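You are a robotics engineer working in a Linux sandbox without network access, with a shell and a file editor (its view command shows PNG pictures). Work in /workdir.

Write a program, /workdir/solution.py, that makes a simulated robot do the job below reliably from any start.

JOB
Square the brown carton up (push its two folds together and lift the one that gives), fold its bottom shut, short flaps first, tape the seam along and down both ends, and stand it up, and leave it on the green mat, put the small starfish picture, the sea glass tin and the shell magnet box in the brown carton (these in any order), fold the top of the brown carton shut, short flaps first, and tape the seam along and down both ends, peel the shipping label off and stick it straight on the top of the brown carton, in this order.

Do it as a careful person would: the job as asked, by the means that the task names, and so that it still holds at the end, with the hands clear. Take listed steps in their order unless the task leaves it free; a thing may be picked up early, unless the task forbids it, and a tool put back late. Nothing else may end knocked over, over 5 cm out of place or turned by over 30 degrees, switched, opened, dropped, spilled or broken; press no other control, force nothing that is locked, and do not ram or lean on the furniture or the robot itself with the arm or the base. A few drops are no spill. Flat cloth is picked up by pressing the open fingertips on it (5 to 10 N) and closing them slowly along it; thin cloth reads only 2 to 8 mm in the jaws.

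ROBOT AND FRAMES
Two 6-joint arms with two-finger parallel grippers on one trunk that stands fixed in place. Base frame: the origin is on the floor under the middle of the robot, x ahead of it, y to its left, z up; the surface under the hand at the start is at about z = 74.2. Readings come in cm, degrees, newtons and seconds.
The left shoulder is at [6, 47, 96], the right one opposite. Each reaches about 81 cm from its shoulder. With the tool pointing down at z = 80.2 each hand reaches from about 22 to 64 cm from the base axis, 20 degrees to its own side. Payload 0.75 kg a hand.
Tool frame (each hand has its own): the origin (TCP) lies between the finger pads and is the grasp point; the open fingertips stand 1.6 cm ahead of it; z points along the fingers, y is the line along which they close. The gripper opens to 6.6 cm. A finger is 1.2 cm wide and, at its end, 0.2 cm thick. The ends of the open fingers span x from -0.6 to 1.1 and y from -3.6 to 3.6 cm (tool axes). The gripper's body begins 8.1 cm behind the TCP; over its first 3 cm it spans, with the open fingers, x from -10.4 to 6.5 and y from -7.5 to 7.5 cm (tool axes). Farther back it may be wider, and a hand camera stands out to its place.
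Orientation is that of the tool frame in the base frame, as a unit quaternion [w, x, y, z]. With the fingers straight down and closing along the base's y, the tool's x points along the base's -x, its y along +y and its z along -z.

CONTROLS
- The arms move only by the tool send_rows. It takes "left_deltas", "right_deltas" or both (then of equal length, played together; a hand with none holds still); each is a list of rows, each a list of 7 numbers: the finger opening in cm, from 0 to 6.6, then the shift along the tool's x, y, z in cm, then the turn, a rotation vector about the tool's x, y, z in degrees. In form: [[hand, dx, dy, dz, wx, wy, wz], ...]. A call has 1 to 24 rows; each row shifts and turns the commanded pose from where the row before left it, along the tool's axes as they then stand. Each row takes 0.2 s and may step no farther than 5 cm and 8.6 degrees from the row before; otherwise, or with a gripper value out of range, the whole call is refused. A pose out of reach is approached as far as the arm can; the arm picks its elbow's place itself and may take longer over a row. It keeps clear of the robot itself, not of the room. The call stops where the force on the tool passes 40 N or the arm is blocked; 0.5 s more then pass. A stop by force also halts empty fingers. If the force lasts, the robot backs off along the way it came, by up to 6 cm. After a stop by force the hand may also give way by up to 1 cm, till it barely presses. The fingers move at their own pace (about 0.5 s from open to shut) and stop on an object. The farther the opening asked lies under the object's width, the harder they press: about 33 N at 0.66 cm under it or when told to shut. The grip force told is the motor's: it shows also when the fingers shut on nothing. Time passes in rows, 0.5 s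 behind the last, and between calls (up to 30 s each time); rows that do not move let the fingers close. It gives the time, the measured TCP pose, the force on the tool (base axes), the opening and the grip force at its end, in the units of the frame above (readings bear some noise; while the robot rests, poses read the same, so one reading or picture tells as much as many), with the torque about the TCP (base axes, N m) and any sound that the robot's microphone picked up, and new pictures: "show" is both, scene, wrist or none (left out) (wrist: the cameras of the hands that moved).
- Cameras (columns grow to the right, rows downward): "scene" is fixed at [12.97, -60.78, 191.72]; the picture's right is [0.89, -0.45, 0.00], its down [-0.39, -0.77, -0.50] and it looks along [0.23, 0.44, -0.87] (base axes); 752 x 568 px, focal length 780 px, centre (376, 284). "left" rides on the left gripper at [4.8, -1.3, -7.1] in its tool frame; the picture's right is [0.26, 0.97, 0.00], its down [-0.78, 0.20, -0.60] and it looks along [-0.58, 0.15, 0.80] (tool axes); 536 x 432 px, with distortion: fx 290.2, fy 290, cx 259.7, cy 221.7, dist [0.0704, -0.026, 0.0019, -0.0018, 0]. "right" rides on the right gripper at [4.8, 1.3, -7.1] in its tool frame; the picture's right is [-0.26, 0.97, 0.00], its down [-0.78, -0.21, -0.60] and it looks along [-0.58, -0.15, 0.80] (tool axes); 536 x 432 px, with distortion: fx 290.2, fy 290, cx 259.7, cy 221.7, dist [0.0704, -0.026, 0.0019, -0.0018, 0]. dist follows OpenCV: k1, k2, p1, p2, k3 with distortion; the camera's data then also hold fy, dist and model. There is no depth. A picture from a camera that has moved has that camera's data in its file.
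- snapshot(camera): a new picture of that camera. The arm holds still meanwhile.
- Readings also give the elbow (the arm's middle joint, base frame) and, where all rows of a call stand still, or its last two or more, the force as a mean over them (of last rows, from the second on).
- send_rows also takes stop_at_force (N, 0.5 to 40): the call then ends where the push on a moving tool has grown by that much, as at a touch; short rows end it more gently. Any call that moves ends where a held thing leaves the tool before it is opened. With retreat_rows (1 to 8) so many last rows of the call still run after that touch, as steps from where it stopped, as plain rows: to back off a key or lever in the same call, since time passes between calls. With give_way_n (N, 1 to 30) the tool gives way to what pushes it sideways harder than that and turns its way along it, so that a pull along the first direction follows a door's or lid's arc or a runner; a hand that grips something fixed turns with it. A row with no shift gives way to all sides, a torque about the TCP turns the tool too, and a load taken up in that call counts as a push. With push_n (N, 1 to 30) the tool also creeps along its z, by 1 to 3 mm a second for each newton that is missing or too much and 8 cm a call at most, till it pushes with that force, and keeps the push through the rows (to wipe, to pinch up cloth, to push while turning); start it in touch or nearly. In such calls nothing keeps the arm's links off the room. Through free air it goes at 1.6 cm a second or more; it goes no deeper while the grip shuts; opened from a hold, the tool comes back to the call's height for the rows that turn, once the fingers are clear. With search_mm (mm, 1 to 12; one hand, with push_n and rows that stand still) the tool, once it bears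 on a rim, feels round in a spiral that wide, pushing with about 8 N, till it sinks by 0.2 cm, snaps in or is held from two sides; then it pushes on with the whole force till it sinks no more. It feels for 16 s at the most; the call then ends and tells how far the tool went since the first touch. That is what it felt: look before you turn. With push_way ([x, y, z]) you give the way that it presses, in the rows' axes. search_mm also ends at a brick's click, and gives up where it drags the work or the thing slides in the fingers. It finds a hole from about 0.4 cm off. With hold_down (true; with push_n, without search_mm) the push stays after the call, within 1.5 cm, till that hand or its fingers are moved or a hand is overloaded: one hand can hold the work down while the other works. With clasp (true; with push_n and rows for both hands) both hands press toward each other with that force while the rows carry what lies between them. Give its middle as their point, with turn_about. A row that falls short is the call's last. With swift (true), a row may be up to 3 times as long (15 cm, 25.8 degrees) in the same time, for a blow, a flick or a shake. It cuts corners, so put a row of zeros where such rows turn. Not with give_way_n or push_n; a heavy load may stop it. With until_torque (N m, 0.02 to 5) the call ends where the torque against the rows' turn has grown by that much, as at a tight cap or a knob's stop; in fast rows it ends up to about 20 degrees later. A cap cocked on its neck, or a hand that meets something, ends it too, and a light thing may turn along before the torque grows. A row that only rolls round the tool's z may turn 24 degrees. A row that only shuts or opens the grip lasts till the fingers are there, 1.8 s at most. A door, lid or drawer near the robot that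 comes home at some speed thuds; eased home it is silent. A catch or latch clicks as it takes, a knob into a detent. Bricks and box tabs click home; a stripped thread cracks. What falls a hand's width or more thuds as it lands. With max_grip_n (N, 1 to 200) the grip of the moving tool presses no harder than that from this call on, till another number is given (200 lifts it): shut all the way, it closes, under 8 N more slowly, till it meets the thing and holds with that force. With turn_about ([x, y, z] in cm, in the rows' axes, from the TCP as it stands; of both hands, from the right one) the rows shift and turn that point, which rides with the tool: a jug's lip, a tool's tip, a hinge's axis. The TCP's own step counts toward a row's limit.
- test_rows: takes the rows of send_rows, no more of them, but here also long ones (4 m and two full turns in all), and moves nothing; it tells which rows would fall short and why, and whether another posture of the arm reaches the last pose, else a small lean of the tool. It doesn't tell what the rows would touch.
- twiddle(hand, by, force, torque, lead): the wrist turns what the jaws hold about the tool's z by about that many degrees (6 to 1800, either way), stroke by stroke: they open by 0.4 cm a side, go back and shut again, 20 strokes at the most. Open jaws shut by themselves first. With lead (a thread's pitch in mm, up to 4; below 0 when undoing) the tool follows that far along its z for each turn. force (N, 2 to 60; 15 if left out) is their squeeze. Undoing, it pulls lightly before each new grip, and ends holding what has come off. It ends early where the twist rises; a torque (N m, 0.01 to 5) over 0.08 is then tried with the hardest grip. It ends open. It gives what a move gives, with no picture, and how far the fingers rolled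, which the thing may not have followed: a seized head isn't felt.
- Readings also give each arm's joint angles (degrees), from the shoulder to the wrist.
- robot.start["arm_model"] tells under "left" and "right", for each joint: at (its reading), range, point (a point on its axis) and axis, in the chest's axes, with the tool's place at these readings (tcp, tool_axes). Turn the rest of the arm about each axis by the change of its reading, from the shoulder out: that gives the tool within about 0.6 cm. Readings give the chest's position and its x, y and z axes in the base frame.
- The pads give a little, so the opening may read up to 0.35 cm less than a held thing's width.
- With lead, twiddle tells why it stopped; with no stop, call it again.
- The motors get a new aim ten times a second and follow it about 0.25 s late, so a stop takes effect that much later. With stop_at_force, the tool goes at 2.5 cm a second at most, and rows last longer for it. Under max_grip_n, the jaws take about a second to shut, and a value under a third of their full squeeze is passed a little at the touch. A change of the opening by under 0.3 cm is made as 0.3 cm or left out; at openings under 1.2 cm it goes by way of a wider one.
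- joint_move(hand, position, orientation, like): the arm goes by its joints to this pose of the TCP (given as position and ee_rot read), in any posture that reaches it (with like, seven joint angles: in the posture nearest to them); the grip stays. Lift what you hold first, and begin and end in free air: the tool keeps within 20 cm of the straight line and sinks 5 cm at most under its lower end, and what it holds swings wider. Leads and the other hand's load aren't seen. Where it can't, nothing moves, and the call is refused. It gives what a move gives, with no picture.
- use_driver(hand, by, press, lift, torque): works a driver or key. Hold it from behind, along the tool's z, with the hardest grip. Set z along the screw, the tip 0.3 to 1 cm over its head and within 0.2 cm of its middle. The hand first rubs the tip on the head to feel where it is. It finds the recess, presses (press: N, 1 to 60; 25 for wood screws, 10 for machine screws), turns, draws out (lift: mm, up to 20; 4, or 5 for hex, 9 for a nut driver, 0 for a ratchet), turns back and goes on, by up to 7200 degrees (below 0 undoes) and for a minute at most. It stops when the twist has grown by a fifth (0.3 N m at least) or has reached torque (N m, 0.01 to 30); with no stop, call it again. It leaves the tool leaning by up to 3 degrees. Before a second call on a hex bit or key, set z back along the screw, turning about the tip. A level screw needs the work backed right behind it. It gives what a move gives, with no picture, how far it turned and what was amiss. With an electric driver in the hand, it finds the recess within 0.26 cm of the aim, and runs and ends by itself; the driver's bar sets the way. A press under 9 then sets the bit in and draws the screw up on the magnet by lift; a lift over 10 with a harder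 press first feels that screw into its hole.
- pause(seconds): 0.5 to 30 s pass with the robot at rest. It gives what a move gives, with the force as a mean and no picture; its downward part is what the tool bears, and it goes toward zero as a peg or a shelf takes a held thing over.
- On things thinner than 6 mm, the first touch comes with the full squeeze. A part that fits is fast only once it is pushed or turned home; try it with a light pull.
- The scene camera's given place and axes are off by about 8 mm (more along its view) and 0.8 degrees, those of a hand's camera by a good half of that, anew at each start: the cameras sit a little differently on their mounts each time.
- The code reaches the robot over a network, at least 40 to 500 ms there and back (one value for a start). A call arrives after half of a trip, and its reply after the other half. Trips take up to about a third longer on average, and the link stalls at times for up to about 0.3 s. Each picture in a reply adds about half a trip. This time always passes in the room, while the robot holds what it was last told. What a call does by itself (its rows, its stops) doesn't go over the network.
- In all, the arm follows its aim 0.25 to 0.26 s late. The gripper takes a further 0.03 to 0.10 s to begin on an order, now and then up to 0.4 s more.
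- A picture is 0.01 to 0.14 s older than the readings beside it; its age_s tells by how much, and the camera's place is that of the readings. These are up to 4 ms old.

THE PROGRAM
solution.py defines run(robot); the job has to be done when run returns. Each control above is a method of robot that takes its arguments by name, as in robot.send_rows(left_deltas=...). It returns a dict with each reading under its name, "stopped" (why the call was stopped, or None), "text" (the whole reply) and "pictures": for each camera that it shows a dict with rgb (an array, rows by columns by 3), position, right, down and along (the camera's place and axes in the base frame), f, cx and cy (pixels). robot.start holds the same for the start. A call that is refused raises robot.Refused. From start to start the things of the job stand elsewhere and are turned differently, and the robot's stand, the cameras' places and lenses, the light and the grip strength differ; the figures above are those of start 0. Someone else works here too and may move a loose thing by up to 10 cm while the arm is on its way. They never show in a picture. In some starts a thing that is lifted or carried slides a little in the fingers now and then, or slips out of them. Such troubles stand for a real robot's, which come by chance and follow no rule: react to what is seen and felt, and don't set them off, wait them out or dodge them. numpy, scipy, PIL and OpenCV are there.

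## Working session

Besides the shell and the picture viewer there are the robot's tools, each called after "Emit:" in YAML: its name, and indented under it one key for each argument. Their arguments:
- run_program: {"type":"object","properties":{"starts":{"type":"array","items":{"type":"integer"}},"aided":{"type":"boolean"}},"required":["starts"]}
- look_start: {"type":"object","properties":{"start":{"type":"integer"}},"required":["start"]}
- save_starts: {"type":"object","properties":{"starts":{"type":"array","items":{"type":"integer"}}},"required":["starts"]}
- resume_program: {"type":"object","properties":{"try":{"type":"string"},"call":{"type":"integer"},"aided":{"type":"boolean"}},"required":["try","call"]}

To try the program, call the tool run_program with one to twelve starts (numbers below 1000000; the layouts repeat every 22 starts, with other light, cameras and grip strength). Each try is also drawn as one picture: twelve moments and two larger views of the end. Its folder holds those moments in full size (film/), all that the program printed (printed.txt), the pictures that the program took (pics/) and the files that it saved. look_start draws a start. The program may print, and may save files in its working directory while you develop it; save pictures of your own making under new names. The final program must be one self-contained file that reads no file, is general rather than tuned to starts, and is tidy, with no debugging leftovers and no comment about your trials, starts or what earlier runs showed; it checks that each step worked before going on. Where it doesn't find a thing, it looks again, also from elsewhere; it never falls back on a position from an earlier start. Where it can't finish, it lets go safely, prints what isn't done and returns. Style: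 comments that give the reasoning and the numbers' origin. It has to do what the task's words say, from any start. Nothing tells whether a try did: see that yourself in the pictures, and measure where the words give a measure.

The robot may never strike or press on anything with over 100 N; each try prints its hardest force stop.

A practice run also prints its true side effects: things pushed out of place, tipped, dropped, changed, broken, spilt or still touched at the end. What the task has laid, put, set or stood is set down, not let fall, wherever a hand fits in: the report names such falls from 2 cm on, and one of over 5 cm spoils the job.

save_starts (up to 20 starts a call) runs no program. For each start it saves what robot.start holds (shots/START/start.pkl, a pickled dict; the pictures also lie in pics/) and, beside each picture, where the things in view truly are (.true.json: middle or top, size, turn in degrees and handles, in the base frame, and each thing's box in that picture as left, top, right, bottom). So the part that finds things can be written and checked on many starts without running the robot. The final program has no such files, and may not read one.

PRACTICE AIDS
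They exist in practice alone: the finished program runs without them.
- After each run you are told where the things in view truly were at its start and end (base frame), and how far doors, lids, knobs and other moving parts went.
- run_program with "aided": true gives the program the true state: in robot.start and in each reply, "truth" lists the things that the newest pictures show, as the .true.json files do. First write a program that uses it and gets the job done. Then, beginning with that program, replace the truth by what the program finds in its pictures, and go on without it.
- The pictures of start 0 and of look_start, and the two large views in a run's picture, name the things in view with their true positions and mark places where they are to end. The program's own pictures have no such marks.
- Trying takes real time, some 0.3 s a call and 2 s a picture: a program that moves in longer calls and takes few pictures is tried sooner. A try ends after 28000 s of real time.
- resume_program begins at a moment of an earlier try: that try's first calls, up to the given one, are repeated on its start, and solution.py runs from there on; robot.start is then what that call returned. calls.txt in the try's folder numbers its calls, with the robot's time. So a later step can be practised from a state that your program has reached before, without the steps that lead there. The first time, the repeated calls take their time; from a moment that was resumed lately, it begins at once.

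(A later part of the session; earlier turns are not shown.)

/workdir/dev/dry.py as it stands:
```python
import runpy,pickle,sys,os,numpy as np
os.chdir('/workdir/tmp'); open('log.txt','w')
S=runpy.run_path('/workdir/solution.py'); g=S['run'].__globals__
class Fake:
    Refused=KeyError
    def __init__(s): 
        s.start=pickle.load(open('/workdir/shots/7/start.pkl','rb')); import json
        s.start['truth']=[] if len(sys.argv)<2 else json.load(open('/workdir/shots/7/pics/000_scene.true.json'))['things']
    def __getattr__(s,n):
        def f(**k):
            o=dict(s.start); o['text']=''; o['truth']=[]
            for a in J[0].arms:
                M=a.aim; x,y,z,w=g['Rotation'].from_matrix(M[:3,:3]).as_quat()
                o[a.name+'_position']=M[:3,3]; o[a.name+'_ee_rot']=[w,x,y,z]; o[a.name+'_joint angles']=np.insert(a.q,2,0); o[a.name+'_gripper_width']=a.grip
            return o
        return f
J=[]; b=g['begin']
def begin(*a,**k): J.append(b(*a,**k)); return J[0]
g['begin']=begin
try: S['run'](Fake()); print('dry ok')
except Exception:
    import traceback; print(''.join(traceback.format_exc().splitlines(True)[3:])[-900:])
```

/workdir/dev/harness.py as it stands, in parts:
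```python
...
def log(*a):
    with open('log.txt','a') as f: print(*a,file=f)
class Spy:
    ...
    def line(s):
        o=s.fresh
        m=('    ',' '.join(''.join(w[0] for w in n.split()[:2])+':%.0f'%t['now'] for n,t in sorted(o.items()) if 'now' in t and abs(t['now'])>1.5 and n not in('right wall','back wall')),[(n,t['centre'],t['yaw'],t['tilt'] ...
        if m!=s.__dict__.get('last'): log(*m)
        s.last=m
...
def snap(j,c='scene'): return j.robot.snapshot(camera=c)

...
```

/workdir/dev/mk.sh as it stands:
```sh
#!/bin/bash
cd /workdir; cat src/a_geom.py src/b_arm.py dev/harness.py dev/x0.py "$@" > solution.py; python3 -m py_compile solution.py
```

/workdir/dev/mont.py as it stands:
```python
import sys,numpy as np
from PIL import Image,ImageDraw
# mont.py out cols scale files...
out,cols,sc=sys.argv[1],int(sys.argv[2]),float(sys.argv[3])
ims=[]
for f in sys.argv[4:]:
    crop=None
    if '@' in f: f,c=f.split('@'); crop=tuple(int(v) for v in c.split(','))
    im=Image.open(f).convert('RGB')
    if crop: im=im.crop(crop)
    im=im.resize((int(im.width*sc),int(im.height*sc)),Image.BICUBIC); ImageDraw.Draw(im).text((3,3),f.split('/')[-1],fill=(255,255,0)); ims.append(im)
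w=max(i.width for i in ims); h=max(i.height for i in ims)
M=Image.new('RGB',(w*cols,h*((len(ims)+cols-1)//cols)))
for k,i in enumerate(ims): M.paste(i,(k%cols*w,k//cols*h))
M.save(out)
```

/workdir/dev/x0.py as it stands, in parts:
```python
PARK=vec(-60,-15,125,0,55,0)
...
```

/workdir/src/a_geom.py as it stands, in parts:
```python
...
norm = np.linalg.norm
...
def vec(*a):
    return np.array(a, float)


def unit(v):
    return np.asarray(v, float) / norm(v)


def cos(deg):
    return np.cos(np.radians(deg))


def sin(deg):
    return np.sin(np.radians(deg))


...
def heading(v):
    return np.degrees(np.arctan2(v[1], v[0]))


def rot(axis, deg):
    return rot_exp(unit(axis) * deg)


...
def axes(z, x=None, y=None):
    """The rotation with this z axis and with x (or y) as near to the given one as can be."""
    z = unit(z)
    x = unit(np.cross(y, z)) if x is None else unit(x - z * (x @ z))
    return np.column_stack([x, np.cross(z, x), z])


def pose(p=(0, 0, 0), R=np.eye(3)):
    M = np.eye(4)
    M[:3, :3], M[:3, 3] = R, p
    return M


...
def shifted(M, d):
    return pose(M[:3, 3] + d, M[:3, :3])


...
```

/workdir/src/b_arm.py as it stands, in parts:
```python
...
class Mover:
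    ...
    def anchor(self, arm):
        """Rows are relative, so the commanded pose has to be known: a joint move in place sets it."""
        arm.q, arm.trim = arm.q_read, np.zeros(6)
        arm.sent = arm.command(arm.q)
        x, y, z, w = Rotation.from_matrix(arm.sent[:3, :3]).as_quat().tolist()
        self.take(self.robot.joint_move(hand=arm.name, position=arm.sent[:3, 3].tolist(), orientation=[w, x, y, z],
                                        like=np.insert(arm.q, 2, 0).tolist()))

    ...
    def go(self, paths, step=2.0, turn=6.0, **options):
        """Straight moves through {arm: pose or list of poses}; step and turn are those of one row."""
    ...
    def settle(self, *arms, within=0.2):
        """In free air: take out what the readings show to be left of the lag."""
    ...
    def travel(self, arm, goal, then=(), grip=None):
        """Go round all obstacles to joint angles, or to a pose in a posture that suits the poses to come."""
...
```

View /workdir/tmp/m.png

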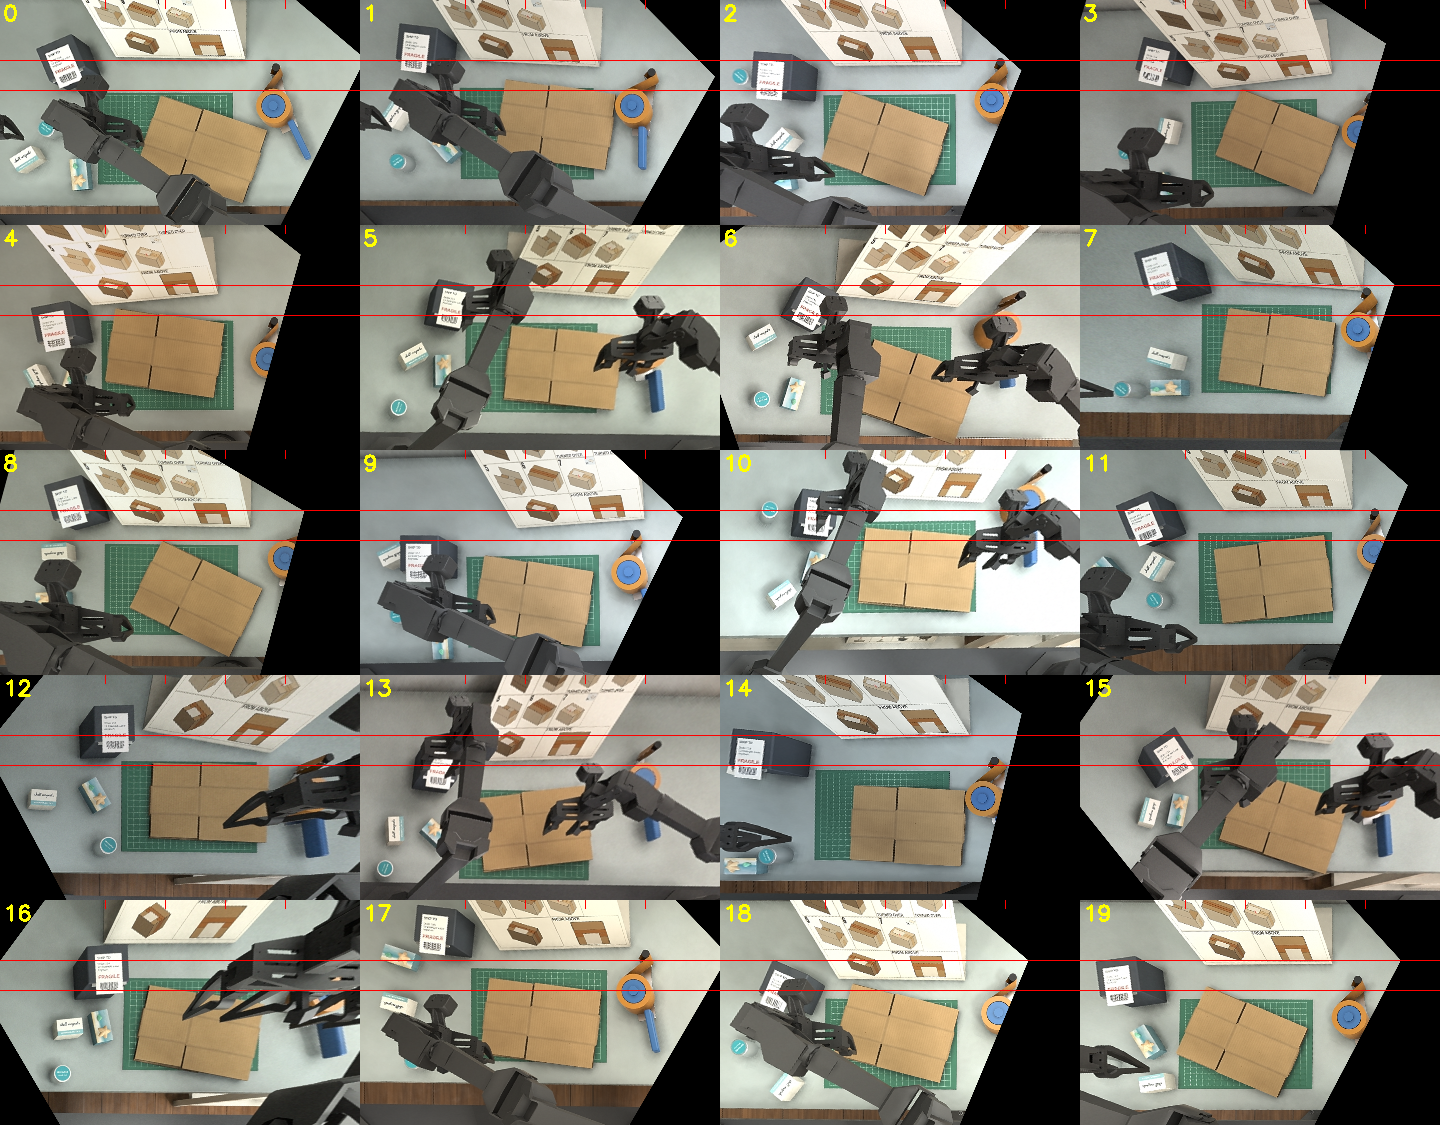

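```bash
cd /workdir && python3 - <<'E'
import json,pickle
for i in (3,4,8,13):
    d=json.load(open(f'shots/{i}/pics/000_scene.true.json')); print(i,[t['name'].replace('brown carton','C') for t in d['things']])
n,tr,d=pickle.load(open('runs/039_start7/ck_cut.pkl','rb'))
for k,t in tr.items():
    if 'flap' not in k: print({a:b for a,b in t.items() if a not in('box','moves','shut_open')})
print(tr['left bottom flap'],tr['front top flap'])
E
```

```text
3 ['green mat', 'small starfish picture', 'C inside', 'sea glass tin', 'shell magnet box', 'shipping label', 'C back bottom flap', 'C right bottom flap', 'C front bottom flap', 'C left bottom flap', 'C back wall', 'C right wall', 'C left wall', 'C back top flap', 'C right top flap', 'label feeder']
4 ['green mat', 'small starfish picture', 'C inside', 'shell magnet box', 'shipping label', 'C back bottom flap', 'C front bottom flap', 'C left bottom flap', 'C right bottom flap', 'C back wall', 'C left wall', 'C right wall', 'C back top flap', 'C front top flap', 'C left top flap', 'C right top flap']
8 ['green mat', 'small starfish picture', 'C inside', 'sea glass tin', 'shell magnet box', 'shipping label', 'C back bottom flap', 'C front bottom flap', 'C left bottom flap', 'C right bottom flap', 'C back wall', 'C left wall', 'C right wall', 'C back top flap', 'C front top flap', 'C left top flap']
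13 ['C', 'green mat', 'small starfish picture', 'C inside', 'sea glass tin', 'shell magnet box', 'shipping label', 'C left bottom flap', 'C front bottom flap', 'C left wall', 'C back bottom flap', 'C back wall', 'C left top flap', 'C front top flap', 'label feeder', 'C back top flap']
{'name': 'brown carton', 'centre': [38.1, -15.0, 86.6], 'size': [22.0, 9.6, 0.4], 'yaw': -41.0, 'tilt': 90, 'foot_top_z': [81.8, 91.4]}
{'name': 'small starfish picture', 'centre': [34.0, 24.7, 75.6], 'size': [10.0, 5.2, 3.2], 'yaw': -88.0, 'tilt': 0, 'foot_top_z': [74.0, 77.2]}
{'name': 'brown carton inside', 'top': [43.1, -9.2, 90.8], 'size': [20.8, 13.8], 'yaw': -41.0}
{'name': 'sea glass tin', 'centre': [33.1, 36.7, 75.8], 'size': [5.4, 5.4, 3.6], 'yaw': 51.0, 'tilt': 0, 'foot_top_z': [74.0, 77.6]}
{'name': 'shipping label', 'centre': [67.3, 18.4, 81.5], 'size': [7.6, 11.4, 0.0], 'yaw': -74.0, 'tilt': 0, 'foot_top_z': [81.4, 81.6]}
{'name': 'brown carton left wall', 'centre': [34.7, -1.9, 86.6], 'axis': [0.0, 0.0, 1.0], 'pivot': [39.7, 3.7, 86.6], 'now': 89.9}
{'name': 'brown carton right wall', 'centre': [51.6, -16.5, 86.6], 'axis': [0.0, 0.0, 1.0], 'pivot': [46.5, -22.0, 86.6], 'now': 89.9}
{'name': 'brown carton back wall', 'centre': [48.1, -3.4, 86.6], 'axis': [0.0, 0.0, 1.0], 'pivot': [56.3, -10.7, 86.6], 'now': 90.1}
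{'name': 'carton leaflet', 'centre': [78.7, -18.6, 87.3], 'size': [42.0, 19.3, 26.5], 'yaw': -94.0, 'tilt': 0, 'foot_top_z': [74.0, 100.5]}
{'name': 'blue tape gun', 'centre': [23.0, 8.9, 113.2], 'size': [30.7, 12.5, 5.8], 'yaw': -42.0, 'tilt': 89, 'foot_top_z': [96.6, 129.8], 'handles': [[19.4, 12.1, 121.4]]}
{'name': 'label feeder', 'centre': [69.8, 19.1, 77.7], 'size': [12.0, 11.8, 7.5], 'yaw': -74.0, 'tilt': 0, 'foot_top_z': [74.0, 81.5]}
{'name': 'shell magnet box', 'centre': [43.6, 24.9, 75.6], 'size': [8.0, 5.0, 3.2], 'yaw': -105.0, 'tilt': 0, 'foot_top_z': [74.0, 77.2]}
{'name': 'brown carton left bottom flap', 'centre': [37.5, -4.4, 91.0], 'handles': [[41.4, -4.5, 91.0]], 'moves': 'turns', 'axis': [0.65, 0.76, 0.0], 'pivot': [34.7, -1.9, 91.0], 'now': 90.0, 'shut_open': [90.0, 0.0]} {'name': 'brown carton front top flap', 'centre': [37.9, -15.8, 78.0], 'handles': [[37.9, -15.7, 75.0]], 'moves': 'turns', 'axis': [0.76, -0.66, 0.0], 'pivot': [37.8, -15.8, 81.8], 'now': 0.7, 'shut_open': [90.0, 0.0]}
```

```bash
cd /workdir
cat > dev/x5.py <<'E'
def run(robot):
    j=begin(robot,Job); L,R=j.arms; j.robot.verbose=False
    for a in j.arms: j.anchor(a)
    j.boxes=[(pose((55,0,76)),vec(40,60,6)),(pose((85,-10,90)),vec(19,28,14))]
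    j.travel(R,PARK); j.travel(L,PARK); snap(j)
    tr=j.robot.tr; m=vec(*tr['green mat']['top']); rec=[]
    def shot(a,tag):
        o=j.robot.snapshot(camera=a.name); rec.append((tag,a.name,o['pictures'][a.name],a.read.copy(),a.q_read.copy(),a.lean.copy()))
    sl=lambda t,h: -Z*cos(t)+(rot(Z,h)@X)*sin(t)
    for a in (L,R):
        s=a.side
        for p,t,h,xh in [((4,8*s,24),0,0,0),((4,8*s,24),0,0,180),((0,6*s,22),0,0,90*s),((0,6*s,22),0,0,-90*s),((-4,12*s,16),30,-90*s,-90*s),((-4,12*s,16),30,-90*s,90*s),((-6,0,20),35,-30*s,-30*s),((0,0,20),15,-50*s,-50*s)]:
            M=pose(m+vec(*p),axes(sl(t,h),x=rot(Z,xh)@X))
            try: j.travel(a,M); j.settle(a); shot(a,'mat')
            except Trouble as e: log(p,e)
        if a is L:
            for n in ('small starfish picture','sea glass tin','shell magnet box'):
                t=tr[n]; c=vec(*t['centre']); d=unit((c-a.shoulder)*vec(1,1,0)); tilt=np.interp(norm((c-a.shoulder)[:2]),(48,62),(0,20))
                xs=max([rot(Z,t['yaw']+k)@X for k in (0,180)],key=lambda x:x@d)
                for up in (14,5):
                    j.boxes[0]=(pose((55,0,74)),vec(40,60,3)); 
                    try: j.travel(a,pose(c+Z*up,axes(sl(tilt,heading(d)),x=xs))); j.settle(a); shot(a,n)
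                    except Trouble as e: log(n,e)
                j.go({a:shifted(a.aim,Z*9)})
            t=tr['shipping label']; c=vec(*t['centre']); f=rot(Z,t['yaw'])@Y
            j.travel(a,pose(c-f*8+Z*12,axes(sl(30,heading(f)),x=f))); j.settle(a); shot(a,'label')
        else:
            j.travel(a,pose((48,-42,98),axes(-Z,x=X))); j.settle(a); shot(a,'gun')
        j.travel(a,PARK)
    pickle.dump((rec,tr),open('rec.pkl','wb'))
E
dev/mk.sh dev/x5.py && python3 dev/dry.py 1 2>&1 | tail -3
```

```text
dry ok
```

Emit:
run_program:
  starts: [7,10,12,13,14,2]
  aided: true

```text
start 7: the program ran to its end; ended at 186 s after 92 calls; force stops 0; side effects: none; picture: runs/040_start7/film.png
truly, at the start (base frame, cm): brown carton middle [47.6, -3.5, 74.4], turned -98.0 degrees; green mat top [47.8, -6.5, 74.2], turned -90.0 degrees; small starfish picture middle [34.0, 24.7, 75.6], turned -88.0 degrees; brown carton inside top [43.4, -2.9, 82.0], turned -98.0 degrees; sea glass tin middle [33.1, 36.7, 75.8], turned 51.0 degrees; shell magnet box middle [43.6, 24.9, 75.6], turned -105.0 degrees; shipping label middle [67.3, 18.4, 81.5], turned -74.0 degrees; brown carton left bottom flap middle [39.9, 1.1, 75.0], turned to 0.0 degrees (shut 90.0, open 0.0); brown carton back bottom flap middle [37.0, -17.1, 75.3], turned to 0.0 degrees (shut 90.0, open 0.0); brown carton front bottom flap middle [39.0, -2.3, 74.4], turned to 0.0 degrees (shut 90.0, open 0.0); brown carton right bottom flap middle [36.9, -20.7, 74.6], turned to -0.0 degrees (shut 90.0, open 0.0); brown carton left wall middle [48.1, 0.0, 75.0], turned to 2.0 degrees (shut 90.0, open 0.0); brown carton back wall middle [45.5, -18.3, 75.3], turned to 178.0 degrees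 (shut 90.0, open 0.0); brown carton right wall middle [45.0, -21.8, 74.6], turned to 2.0 degrees (shut 90.0, open 0.0); brown carton left top flap middle [56.2, -1.1, 75.0], turned to 0.0 degrees (shut 90.0, open 0.0); label feeder middle [69.8, 19.1, 77.7], turned -74.0 degrees
truly, at the end (base frame, cm): brown carton middle [47.6, -3.5, 74.4], turned -98.0 degrees; green mat top [47.8, -6.5, 74.2], turned -90.0 degrees; small starfish picture middle [34.0, 24.7, 75.6], turned -88.0 degrees; brown carton inside top [43.4, -2.9, 82.0], turned -98.0 degrees; sea glass tin middle [33.1, 36.7, 75.8], turned 51.0 degrees; shell magnet box middle [43.6, 24.9, 75.6], turned -105.0 degrees; shipping label middle [67.3, 18.4, 81.5], turned -74.0 degrees
truly, parts that move: brown carton left bottom flap turns from 90 (shut) to 0 (open) degrees: 0 at the start, 0 to 0 on the way, 0 at the end; brown carton back bottom flap turns from 90 (shut) to 0 (open) degrees: 0 at the start, 0 to 0 on the way, 0 at the end; brown carton front bottom flap turns from 90 (shut) to 0 (open) degrees: 0 at the start, 0 to 0 on the way, 0 at the end; brown carton right bottom flap turns from 90 (shut) to 0 (open) degrees: -0 at the start, -0 to -0 on the way, -0 at the end; brown carton left wall turns from 90 (shut) to 0 (open) degrees: 2 at the start, 2 to 2 on the way, 2 at the end; brown carton back wall turns from 90 (shut) to 0 (open) degrees: 178 at the start, 178 to 178 on the way, 178 at the end; brown carton right wall turns from 90 (shut) to 0 (open) degrees: 2 at the start, 2 to 2 on the way, 2 at the end; brown carton left top flap turns from 90 (shut) to 0 (open) degrees: 0 at the start, 0 to 0 on the way, 0 at the end

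start 10: the program ran to its end; ended at 185 s after 99 calls; force stops 0; side effects: none; picture: runs/040_start10/film.png
truly, at the start (base frame, cm): brown carton middle [47.2, -1.3, 74.4], turned -96.0 degrees; green mat top [47.8, -6.5, 74.2], turned -90.0 degrees; small starfish picture middle [47.0, 25.7, 75.6], turned -17.0 degrees; brown carton inside top [43.0, -0.9, 82.0], turned -96.0 degrees; sea glass tin middle [65.1, 40.3, 75.8], turned 73.0 degrees; shell magnet box middle [38.4, 36.3, 75.6], turned 125.0 degrees; shipping label middle [60.0, 26.4, 81.5], turned -97.0 degrees; brown carton back bottom flap middle [37.0, -15.3, 75.3], turned to 0.0 degrees (shut 90.0, open 0.0); brown carton front bottom flap middle [38.6, -0.4, 74.4], turned to 0.0 degrees (shut 90.0, open 0.0); brown carton left bottom flap middle [39.4, 3.1, 75.0], turned to 0.0 degrees (shut 90.0, open 0.0); label feeder middle [62.6, 26.0, 77.7], turned -97.0 degrees; brown carton back wall middle [45.6, -16.2, 75.3], turned to 178.0 degrees (shut 90.0, open 0.0); brown carton left wall middle [47.6, 2.2, 75.0], turned to 2.0 degrees (shut 90.0, open 0.0); brown carton back top flap middle [54.2, -17.2, 75.3], turned to 0.0 degrees (shut 90.0, open 0.0); brown carton front top flap middle [55.8, -2.3, 74.4], turned to 0.0 degrees (shut 90.0, open 0.0); brown carton left top flap middle [55.8, 1.3, 75.0], turned to 0.0 degrees (shut 90.0, open 0.0)
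truly, at the end (base frame, cm): brown carton middle [47.2, -1.3, 74.4], turned -96.0 degrees; green mat top [47.8, -6.5, 74.2], turned -90.0 degrees; small starfish picture middle [47.0, 25.7, 75.6], turned -17.0 degrees; brown carton inside top [43.0, -0.9, 82.0], turned -96.0 degrees; sea glass tin middle [65.1, 40.3, 75.8], turned 73.0 degrees; shell magnet box middle [38.4, 36.3, 75.6], turned 125.0 degrees; shipping label middle [60.0, 26.4, 81.5], turned -97.0 degrees
truly, parts that move: brown carton back bottom flap turns from 90 (shut) to 0 (open) degrees: 0 at the start, 0 to 0 on the way, 0 at the end; brown carton front bottom flap turns from 90 (shut) to 0 (open) degrees: 0 at the start, 0 to 0 on the way, 0 at the end; brown carton left bottom flap turns from 90 (shut) to 0 (open) degrees: 0 at the start, 0 to 0 on the way, 0 at the end; brown carton back wall turns from 90 (shut) to 0 (open) degrees: 178 at the start, 178 to 178 on the way, 178 at the end; brown carton left wall turns from 90 (shut) to 0 (open) degrees: 2 at the start, 2 to 2 on the way, 2 at the end; brown carton back top flap turns from 90 (shut) to 0 (open) degrees: 0 at the start, 0 to 0 on the way, 0 at the end; brown carton front top flap turns from 90 (shut) to 0 (open) degrees: 0 at the start, 0 to 0 on the way, 0 at the end; brown carton left top flap turns from 90 (shut) to 0 (open) degrees: 0 at the start, 0 to 0 on the way, 0 at the end

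start 12: the program ran to its end; ended at 167 s after 89 calls; force stops 0; side effects: none; picture: runs/040_start12/film.png
truly, at the start (base frame, cm): brown carton middle [49.2, -4.4, 74.4], turned -92.0 degrees; green mat top [47.8, -6.5, 74.2], turned -90.0 degrees; small starfish picture middle [50.7, 25.1, 75.6], turned -150.0 degrees; brown carton inside top [45.0, -4.3, 82.0], turned -92.0 degrees; sea glass tin middle [33.8, 22.3, 75.8], turned -131.0 degrees; shell magnet box middle [48.9, 42.4, 75.6], turned -93.0 degrees; shipping label middle [66.1, 23.4, 81.5], turned -88.0 degrees; brown carton left bottom flap middle [41.1, -0.6, 75.0], turned to 0.0 degrees (shut 90.0, open 0.0); brown carton front bottom flap middle [40.6, -4.1, 74.4], turned to 0.0 degrees (shut 90.0, open 0.0); brown carton back bottom flap middle [40.0, -19.1, 75.3], turned to 0.0 degrees (shut 90.0, open 0.0); brown carton left wall middle [49.3, -0.9, 75.0], turned to 2.0 degrees (shut 90.0, open 0.0); brown carton back wall middle [48.6, -19.4, 75.3], turned to 178.0 degrees (shut 90.0, open 0.0); brown carton left top flap middle [57.6, -1.2, 75.0], turned to 0.0 degrees (shut 90.0, open 0.0); brown carton front top flap middle [57.8, -4.7, 74.4], turned to 0.0 degrees (shut 90.0, open 0.0)
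truly, at the end (base frame, cm): brown carton middle [49.2, -4.4, 74.4], turned -92.0 degrees; green mat top [47.8, -6.5, 74.2], turned -90.0 degrees; small starfish picture middle [50.7, 25.1, 75.6], turned -150.0 degrees; brown carton inside top [45.0, -4.3, 82.0], turned -92.0 degrees; sea glass tin middle [33.8, 22.3, 75.8], turned -131.0 degrees; shell magnet box middle [48.9, 42.4, 75.6], turned -93.0 degrees; shipping label middle [66.1, 23.4, 81.5], turned -88.0 degrees
truly, parts that move: brown carton left bottom flap turns from 90 (shut) to 0 (open) degrees: 0 at the start, 0 to 0 on the way, 0 at the end; brown carton front bottom flap turns from 90 (shut) to 0 (open) degrees: 0 at the start, 0 to 0 on the way, 0 at the end; brown carton back bottom flap turns from 90 (shut) to 0 (open) degrees: 0 at the start, 0 to 0 on the way, 0 at the end; brown carton left wall turns from 90 (shut) to 0 (open) degrees: 2 at the start, 2 to 2 on the way, 2 at the end; brown carton back wall turns from 90 (shut) to 0 (open) degrees: 178 at the start, 178 to 178 on the way, 178 at the end; brown carton left top flap turns from 90 (shut) to 0 (open) degrees: 0 at the start, 0 to 0 on the way, 0 at the end; brown carton front top flap turns from 90 (shut) to 0 (open) degrees: 0 at the start, 0 to 0 on the way, 0 at the end; brown carton back top flap turns from 90 (shut) to 0 (open) degrees: 0 at the start, 0 to 0 on the way, 0 at the end

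start 13: the program crashed; ended at 82 s after 44 calls; force stops 0; side effects: none; picture: runs/040_start13/film.png
truly, at the start (base frame, cm): brown carton middle [38.5, 3.3, 74.4], turned -83.0 degrees; green mat top [37.8, -1.5, 74.2], turned -90.0 degrees; small starfish picture middle [36.7, 28.8, 75.6], turned 48.0 degrees; brown carton inside top [34.3, 2.8, 82.0], turned -83.0 degrees; sea glass tin middle [24.5, 46.6, 75.8], turned 160.0 degrees; shell magnet box middle [37.8, 42.9, 75.6], turned 3.0 degrees; shipping label middle [54.4, 30.7, 81.5], turned -97.0 degrees; brown carton left bottom flap middle [29.9, 5.7, 75.0], turned to 0.0 degrees (shut 90.0, open 0.0); brown carton front bottom flap middle [30.0, 2.2, 74.4], turned to 0.0 degrees (shut 90.0, open 0.0); brown carton left wall middle [38.1, 6.7, 75.0], turned to 2.0 degrees (shut 90.0, open 0.0); brown carton back bottom flap middle [31.8, -12.7, 75.3], turned to 0.0 degrees (shut 90.0, open 0.0); brown carton back wall middle [40.3, -11.6, 75.3], turned to 178.0 degrees (shut 90.0, open 0.0); brown carton left top flap middle [46.3, 7.7, 75.0], turned to 0.0 degrees (shut 90.0, open 0.0); brown carton front top flap middle [47.1, 4.3, 74.4], turned to 0.0 degrees (shut 90.0, open 0.0); label feeder middle [57.0, 30.4, 77.7], turned -97.0 degrees; brown carton back top flap middle [48.9, -10.6, 75.3], turned to 0.0 degrees (shut 90.0, open 0.0)
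truly, at the end (base frame, cm): brown carton middle [38.5, 3.3, 74.4], turned -83.0 degrees; green mat top [37.8, -1.5, 74.2], turned -90.0 degrees; small starfish picture middle [36.7, 28.8, 75.6], turned 48.0 degrees; brown carton inside top [34.3, 2.8, 82.0], turned -83.0 degrees; sea glass tin middle [24.5, 46.6, 75.8], turned 160.0 degrees; shell magnet box middle [37.8, 42.9, 75.6], turned 3.0 degrees; shipping label middle [54.4, 30.7, 81.5], turned -97.0 degrees; label feeder middle [57.0, 30.4, 77.7], turned -97.0 degrees; brown carton left bottom flap middle [29.9, 5.7, 75.0], turned to 0.0 degrees (shut 90.0, open 0.0); brown carton left wall middle [38.1, 6.7, 75.0], turned to 2.0 degrees (shut 90.0, open 0.0)
truly, parts that move: brown carton left bottom flap turns from 90 (shut) to 0 (open) degrees: 0 at the start, 0 to 0 on the way, 0 at the end; brown carton front bottom flap turns from 90 (shut) to 0 (open) degrees: 0 at the start, 0 to 0 on the way, 0 at the end; brown carton left wall turns from 90 (shut) to 0 (open) degrees: 2 at the start, 2 to 2 on the way, 2 at the end; brown carton back bottom flap turns from 90 (shut) to 0 (open) degrees: 0 at the start, 0 to 0 on the way, 0 at the end; brown carton back wall turns from 90 (shut) to 0 (open) degrees: 178 at the start, 178 to 178 on the way, 178 at the end; brown carton left top flap turns from 90 (shut) to 0 (open) degrees: 0 at the start, 0 to 0 on the way, 0 at the end; brown carton front top flap turns from 90 (shut) to 0 (open) degrees: 0 at the start, 0 to 0 on the way, 0 at the end; brown carton back top flap turns from 90 (shut) to 0 (open) degrees: 0 at the start, 0 to 0 on the way, 0 at the end
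Traceback (most recent call last):
  File "solution.py", line 547, in run
    try: j.travel(a,pose(c+Z*up,axes(sl(tilt,heading(d)),x=xs))); j.settle(a); shot(a,n)
         ~~~~~~~~^^^^^^^^^^^^^^^^^^^^^^^^^^^^^^^^^^^^^^^^^^^^^^^
  File "solution.py", line 448, in g
    try: return f(s,*a,**k)
                ~^^^^^^^^^^
  File "solution.py", line 384, in travel
    self.play({arm: Q[keep[1:] + [len(Q) - 1]]})
    ~~~~~~~~~^^^^^^^^^^^^^^^^^^^^^^^^^^^^^^^^^^^
  File "solution.py", line 316, in play
    self.anchor(arm)
    ~~~~~~~~~~~^^^^^
  File "solution.py", line 284, in anchor
    self.take(self.robot.joint_move(hand=arm.name, position=arm.sent[:3, 3].tolist(), orientation=[w, x, y, z],
              ~~~~~~~~~~~~~~~~~~~~~^^^^^^^^^^^^^^^^^^^^^^^^^^^^^^^^^^^^^^^^^^^^^^^^^^^^^^^^^^^^^^^^^^^^^^^^^^^^
  File "solution.py", line 404, in call
    o=getattr(s._r,name)(**kw); s.n+=1; s.seen(o)
Refused: it found no way there; nothing moved

start 14: the program ran to its end; ended at 202 s after 114 calls; force stops 0; side effects: none; picture: runs/040_start14/film.png
truly, at the start (base frame, cm): brown carton middle [39.8, -3.3, 74.4], turned -93.0 degrees; green mat top [42.8, -1.5, 74.2], turned -90.0 degrees; small starfish picture middle [26.0, 40.8, 75.6], turned 90.0 degrees; brown carton inside top [35.6, -3.1, 82.0], turned -93.0 degrees; sea glass tin middle [29.5, 30.0, 75.8], turned -157.0 degrees; shell magnet box middle [58.7, 40.2, 75.6], turned -13.0 degrees; shipping label middle [58.2, 28.5, 81.5], turned -95.0 degrees; brown carton left bottom flap middle [31.8, 0.6, 75.0], turned to 0.0 degrees (shut 90.0, open 0.0); brown carton left wall middle [40.0, 0.2, 75.0], turned to 2.0 degrees (shut 90.0, open 0.0); brown carton front bottom flap middle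 [31.2, -2.9, 74.4], turned to 0.0 degrees (shut 90.0, open 0.0); brown carton left top flap middle [48.2, -0.2, 75.0], turned to 0.0 degrees (shut 90.0, open 0.0); brown carton front top flap middle [48.5, -3.7, 74.4], turned to 0.0 degrees (shut 90.0, open 0.0); brown carton back wall middle [39.1, -18.3, 75.3], turned to 178.0 degrees (shut 90.0, open 0.0); brown carton back bottom flap middle [30.5, -17.9, 75.3], turned to 0.0 degrees (shut 90.0, open 0.0); brown carton right bottom flap middle [30.7, -21.4, 74.6], turned to -0.0 degrees (shut 90.0, open 0.0); brown carton right wall middle [39.0, -21.8, 74.6], turned to 2.0 degrees (shut 90.0, open 0.0)
truly, at the end (base frame, cm): brown carton middle [39.8, -3.3, 74.4], turned -93.0 degrees; green mat top [42.8, -1.5, 74.2], turned -90.0 degrees; small starfish picture middle [26.0, 40.8, 75.6], turned 90.0 degrees; brown carton inside top [35.6, -3.1, 82.0], turned -93.0 degrees; sea glass tin middle [29.5, 30.0, 75.8], turned -157.0 degrees; shell magnet box middle [58.7, 40.2, 75.6], turned -13.0 degrees; shipping label middle [58.2, 28.5, 81.5], turned -95.0 degrees
truly, parts that move: brown carton left bottom flap turns from 90 (shut) to 0 (open) degrees: 0 at the start, 0 to 0 on the way, 0 at the end; brown carton left wall turns from 90 (shut) to 0 (open) degrees: 2 at the start, 2 to 2 on the way, 2 at the end; brown carton front bottom flap turns from 90 (shut) to 0 (open) degrees: 0 at the start, 0 to 0 on the way, 0 at the end; brown carton left top flap turns from 90 (shut) to 0 (open) degrees: 0 at the start, 0 to 0 on the way, 0 at the end; brown carton front top flap turns from 90 (shut) to 0 (open) degrees: 0 at the start, 0 to 0 on the way, 0 at the end; brown carton back wall turns from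 90 (shut) to 0 (open) degrees: 178 at the start, 178 to 178 on the way, 178 at the end; brown carton back bottom flap turns from 90 (shut) to 0 (open) degrees: 0 at the start, 0 to 0 on the way, 0 at the end; brown carton right bottom flap turns from 90 (shut) to 0 (open) degrees: -0 at the start, -0 to -0 on the way, -0 at the end

start 2: the program ran to its end; ended at 180 s after 94 calls; force stops 0; side effects: none; picture: runs/040_start2/film.png
truly, at the start (base frame, cm): brown carton middle [44.2, 6.6, 74.4], turned -109.0 degrees; green mat top [42.8, -1.5, 74.2], turned -90.0 degrees; small starfish picture middle [28.4, 34.5, 75.6], turned 99.0 degrees; brown carton inside top [40.2, 8.0, 82.0], turned -109.0 degrees; sea glass tin middle [62.3, 43.6, 75.8], turned 47.0 degrees; shell magnet box middle [41.6, 31.8, 75.6], turned -44.0 degrees; shipping label middle [58.6, 28.8, 81.5], turned -95.0 degrees; brown carton back bottom flap middle [31.1, -4.7, 75.3], turned to 0.0 degrees (shut 90.0, open 0.0); brown carton right bottom flap middle [30.3, -8.1, 74.6], turned to -0.0 degrees (shut 90.0, open 0.0); brown carton front bottom flap middle [36.0, 9.5, 74.4], turned to 0.0 degrees (shut 90.0, open 0.0); brown carton back wall middle [39.2, -7.5, 75.3], turned to 178.0 degrees (shut 90.0, open 0.0); brown carton left bottom flap middle [37.6, 12.6, 75.0], turned to 0.0 degrees (shut 90.0, open 0.0); brown carton right wall middle [38.1, -10.9, 74.6], turned to 2.0 degrees (shut 90.0, open 0.0); brown carton left wall middle [45.3, 9.9, 75.0], turned to 2.0 degrees (shut 90.0, open 0.0); brown carton back top flap middle [47.4, -10.4, 75.3], turned to 0.0 degrees (shut 90.0, open 0.0); brown carton right top flap middle [45.9, -13.6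, 74.6], turned to -0.0 degrees (shut 90.0, open 0.0)
truly, at the end (base frame, cm): brown carton middle [44.2, 6.6, 74.4], turned -109.0 degrees; green mat top [42.8, -1.5, 74.2], turned -90.0 degrees; small starfish picture middle [28.4, 34.5, 75.6], turned 99.0 degrees; brown carton inside top [40.2, 8.0, 82.0], turned -109.0 degrees; sea glass tin middle [62.3, 43.6, 75.8], turned 47.0 degrees; shell magnet box middle [41.6, 31.8, 75.6], turned -44.0 degrees; shipping label middle [58.6, 28.8, 81.5], turned -95.0 degrees
truly, parts that move: brown carton back bottom flap turns from 90 (shut) to 0 (open) degrees: 0 at the start, 0 to 0 on the way, 0 at the end; brown carton right bottom flap turns from 90 (shut) to 0 (open) degrees: -0 at the start, -0 to -0 on the way, -0 at the end; brown carton front bottom flap turns from 90 (shut) to 0 (open) degrees: 0 at the start, 0 to 0 on the way, 0 at the end; brown carton back wall turns from 90 (shut) to 0 (open) degrees: 178 at the start, 178 to 178 on the way, 178 at the end; brown carton left bottom flap turns from 90 (shut) to 0 (open) degrees: 0 at the start, 0 to 0 on the way, 0 at the end; brown carton right wall turns from 90 (shut) to 0 (open) degrees: 2 at the start, 2 to 2 on the way, 2 at the end; brown carton left wall turns from 90 (shut) to 0 (open) degrees: 2 at the start, 2 to 2 on the way, 2 at the end; brown carton back top flap turns from 90 (shut) to 0 (open) degrees: 0 at the start, 0 to 0 on the way, 0 at the end
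```

```bash
cd /workdir && for s in 7 10 12 13 14 2; do echo "-- $s"; cut -c1-260 runs/040_start$s/log.txt; done; tail -3 runs/040_start13/calls.txt | cut -c1-200; python3 dev/mont.py tmp/m.png 6 0.45 $(for s in 7 10 12 14; do ls runs/040_start$s/pics/*left.png | tail -7 | sed -n '1p;2p;4p;6p;7p'; ls runs/040_start$s/pics/*right.png | tail -1; done)
```

```text
-- 7
(4, 8, 24) the path is out of the left arm's range
(4, 8, 24) the path is out of the left arm's range
(0, 6, 22) the path is out of the left arm's range
(0, 6, 22) the path is out of the left arm's range
(0, 0, 20) the path is out of the left arm's range
-- 10
(4, 8, 24) the path is out of the left arm's range
(4, 8, 24) the path is out of the left arm's range
(0, 6, 22) the path is out of the left arm's range
(0, 6, 22) the path is out of the left arm's range
(0, 0, 20) the path is out of the left arm's range
-- 12
(4, 8, 24) the path is out of the left arm's range
(4, 8, 24) the path is out of the left arm's range
(0, 6, 22) the path is out of the left arm's range
(0, 6, 22) the path is out of the left arm's range
(0, 0, 20) the path is out of the left arm's range
-- 13
43 !! left hand out of reach, approached as far as the arm can: row 3 (row 3: the arm would meet the robot's body; short by 1.3 cm and 0.0 degrees)
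-- 14
(4, 8, 24) the path is out of the left arm's range
(4, 8, 24) the path is out of the left arm's range
(0, 0, 20) the path is out of the left arm's range
(0, 0, 20) the path is out of the right arm's range
-- 2
(4, 8, 24) the path is out of the left arm's range
(4, 8, 24) the path is out of the left arm's range
(0, 0, 20) the path is out of the left arm's range
(0, 0, 20) the path is out of the right arm's range
41 80.2 s send_rows
42 80.4 s snapshot
43 81.7 s send_rows
```

View /workdir/tmp/m.png

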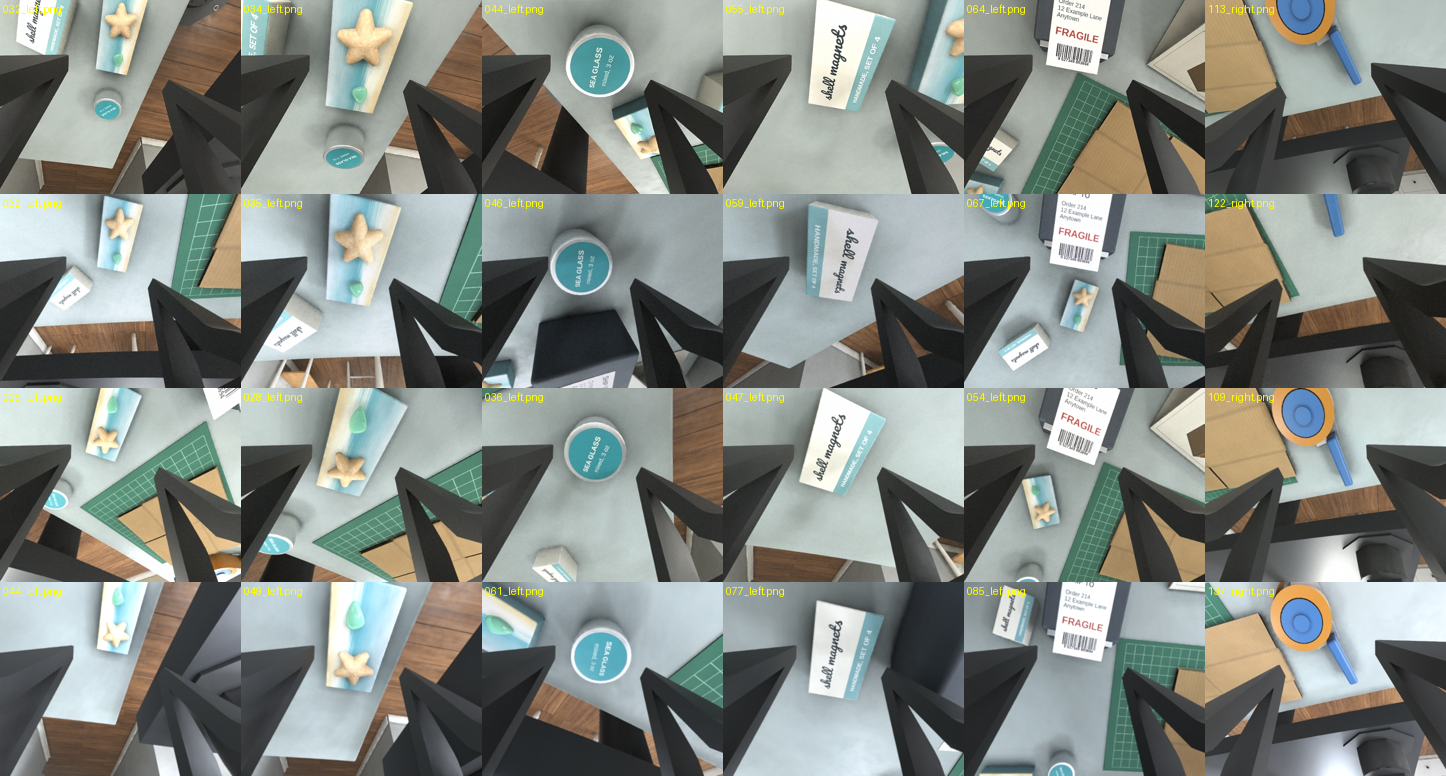

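```bash
cd /workdir && cat > tmp/col.py <<'E'
import cv2,glob,numpy as np
# chromaticity scatter: x=log(R/G), y=log(B/G), per camera kind
tiles=[]
for kind,files in (('scene',sorted(glob.glob('shots/*/pics/000_scene.png'))),('wrist',sorted(glob.glob('shots/*/pics/000_right.png'))+sorted(glob.glob('shots/*/pics/000_left.png'))+sorted(glob.glob('runs/040*/pics/*left.png'))[::3]+sorted(glob.glob('runs/040*/pics/*right.png'))[::3])):
    H=np.zeros((600,700)); C=np.zeros((600,700,3))
    for f in files:
        im=cv2.blur(cv2.imread(f),(3,3)).astype(float); g=cv2.morphologyEx(im,cv2.MORPH_GRADIENT,np.ones((3,3))).max(2); p=im[(g<14)&(im.max(2)>45)]
        l=np.log(p+8); x=((l[:,2]-l[:,1])*300+350).astype(int); y=(300-(l[:,0]-l[:,1])*300+ -50).astype(int); ok=(x>=0)&(x<700)&(y>=0)&(y<600)
        np.add.at(H,(y[ok],x[ok]),1); np.add.at(C,(y[ok],x[ok]),p[ok])
    H=cv2.blur(H,(3,3)); C=cv2.blur(C,(3,3)); t=(C/np.maximum(H,1e-9)[...,None]*(H>2)[...,None]+255*(H<=2)[...,None]).astype('u1')
    for v in np.arange(-1,1.1,0.2):
        cv2.line(t,(int(350+300*v),0),(int(350+300*v),600),(200,200,200),1); cv2.line(t,(0,int(250-300*v)),(700,int(250-300*v)),(200,200,200),1)
        cv2.putText(t,'%.1f'%v,(int(350+300*v),595),0,0.4,(0,0,0)); cv2.putText(t,'%.1f'%v,(0,int(250-300*v)),0,0.4,(0,0,0))
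    tiles.append(t)
cv2.imwrite('tmp/m.png',np.hstack(tiles))
E
python3 tmp/col.py
```

```text
(no output)
```

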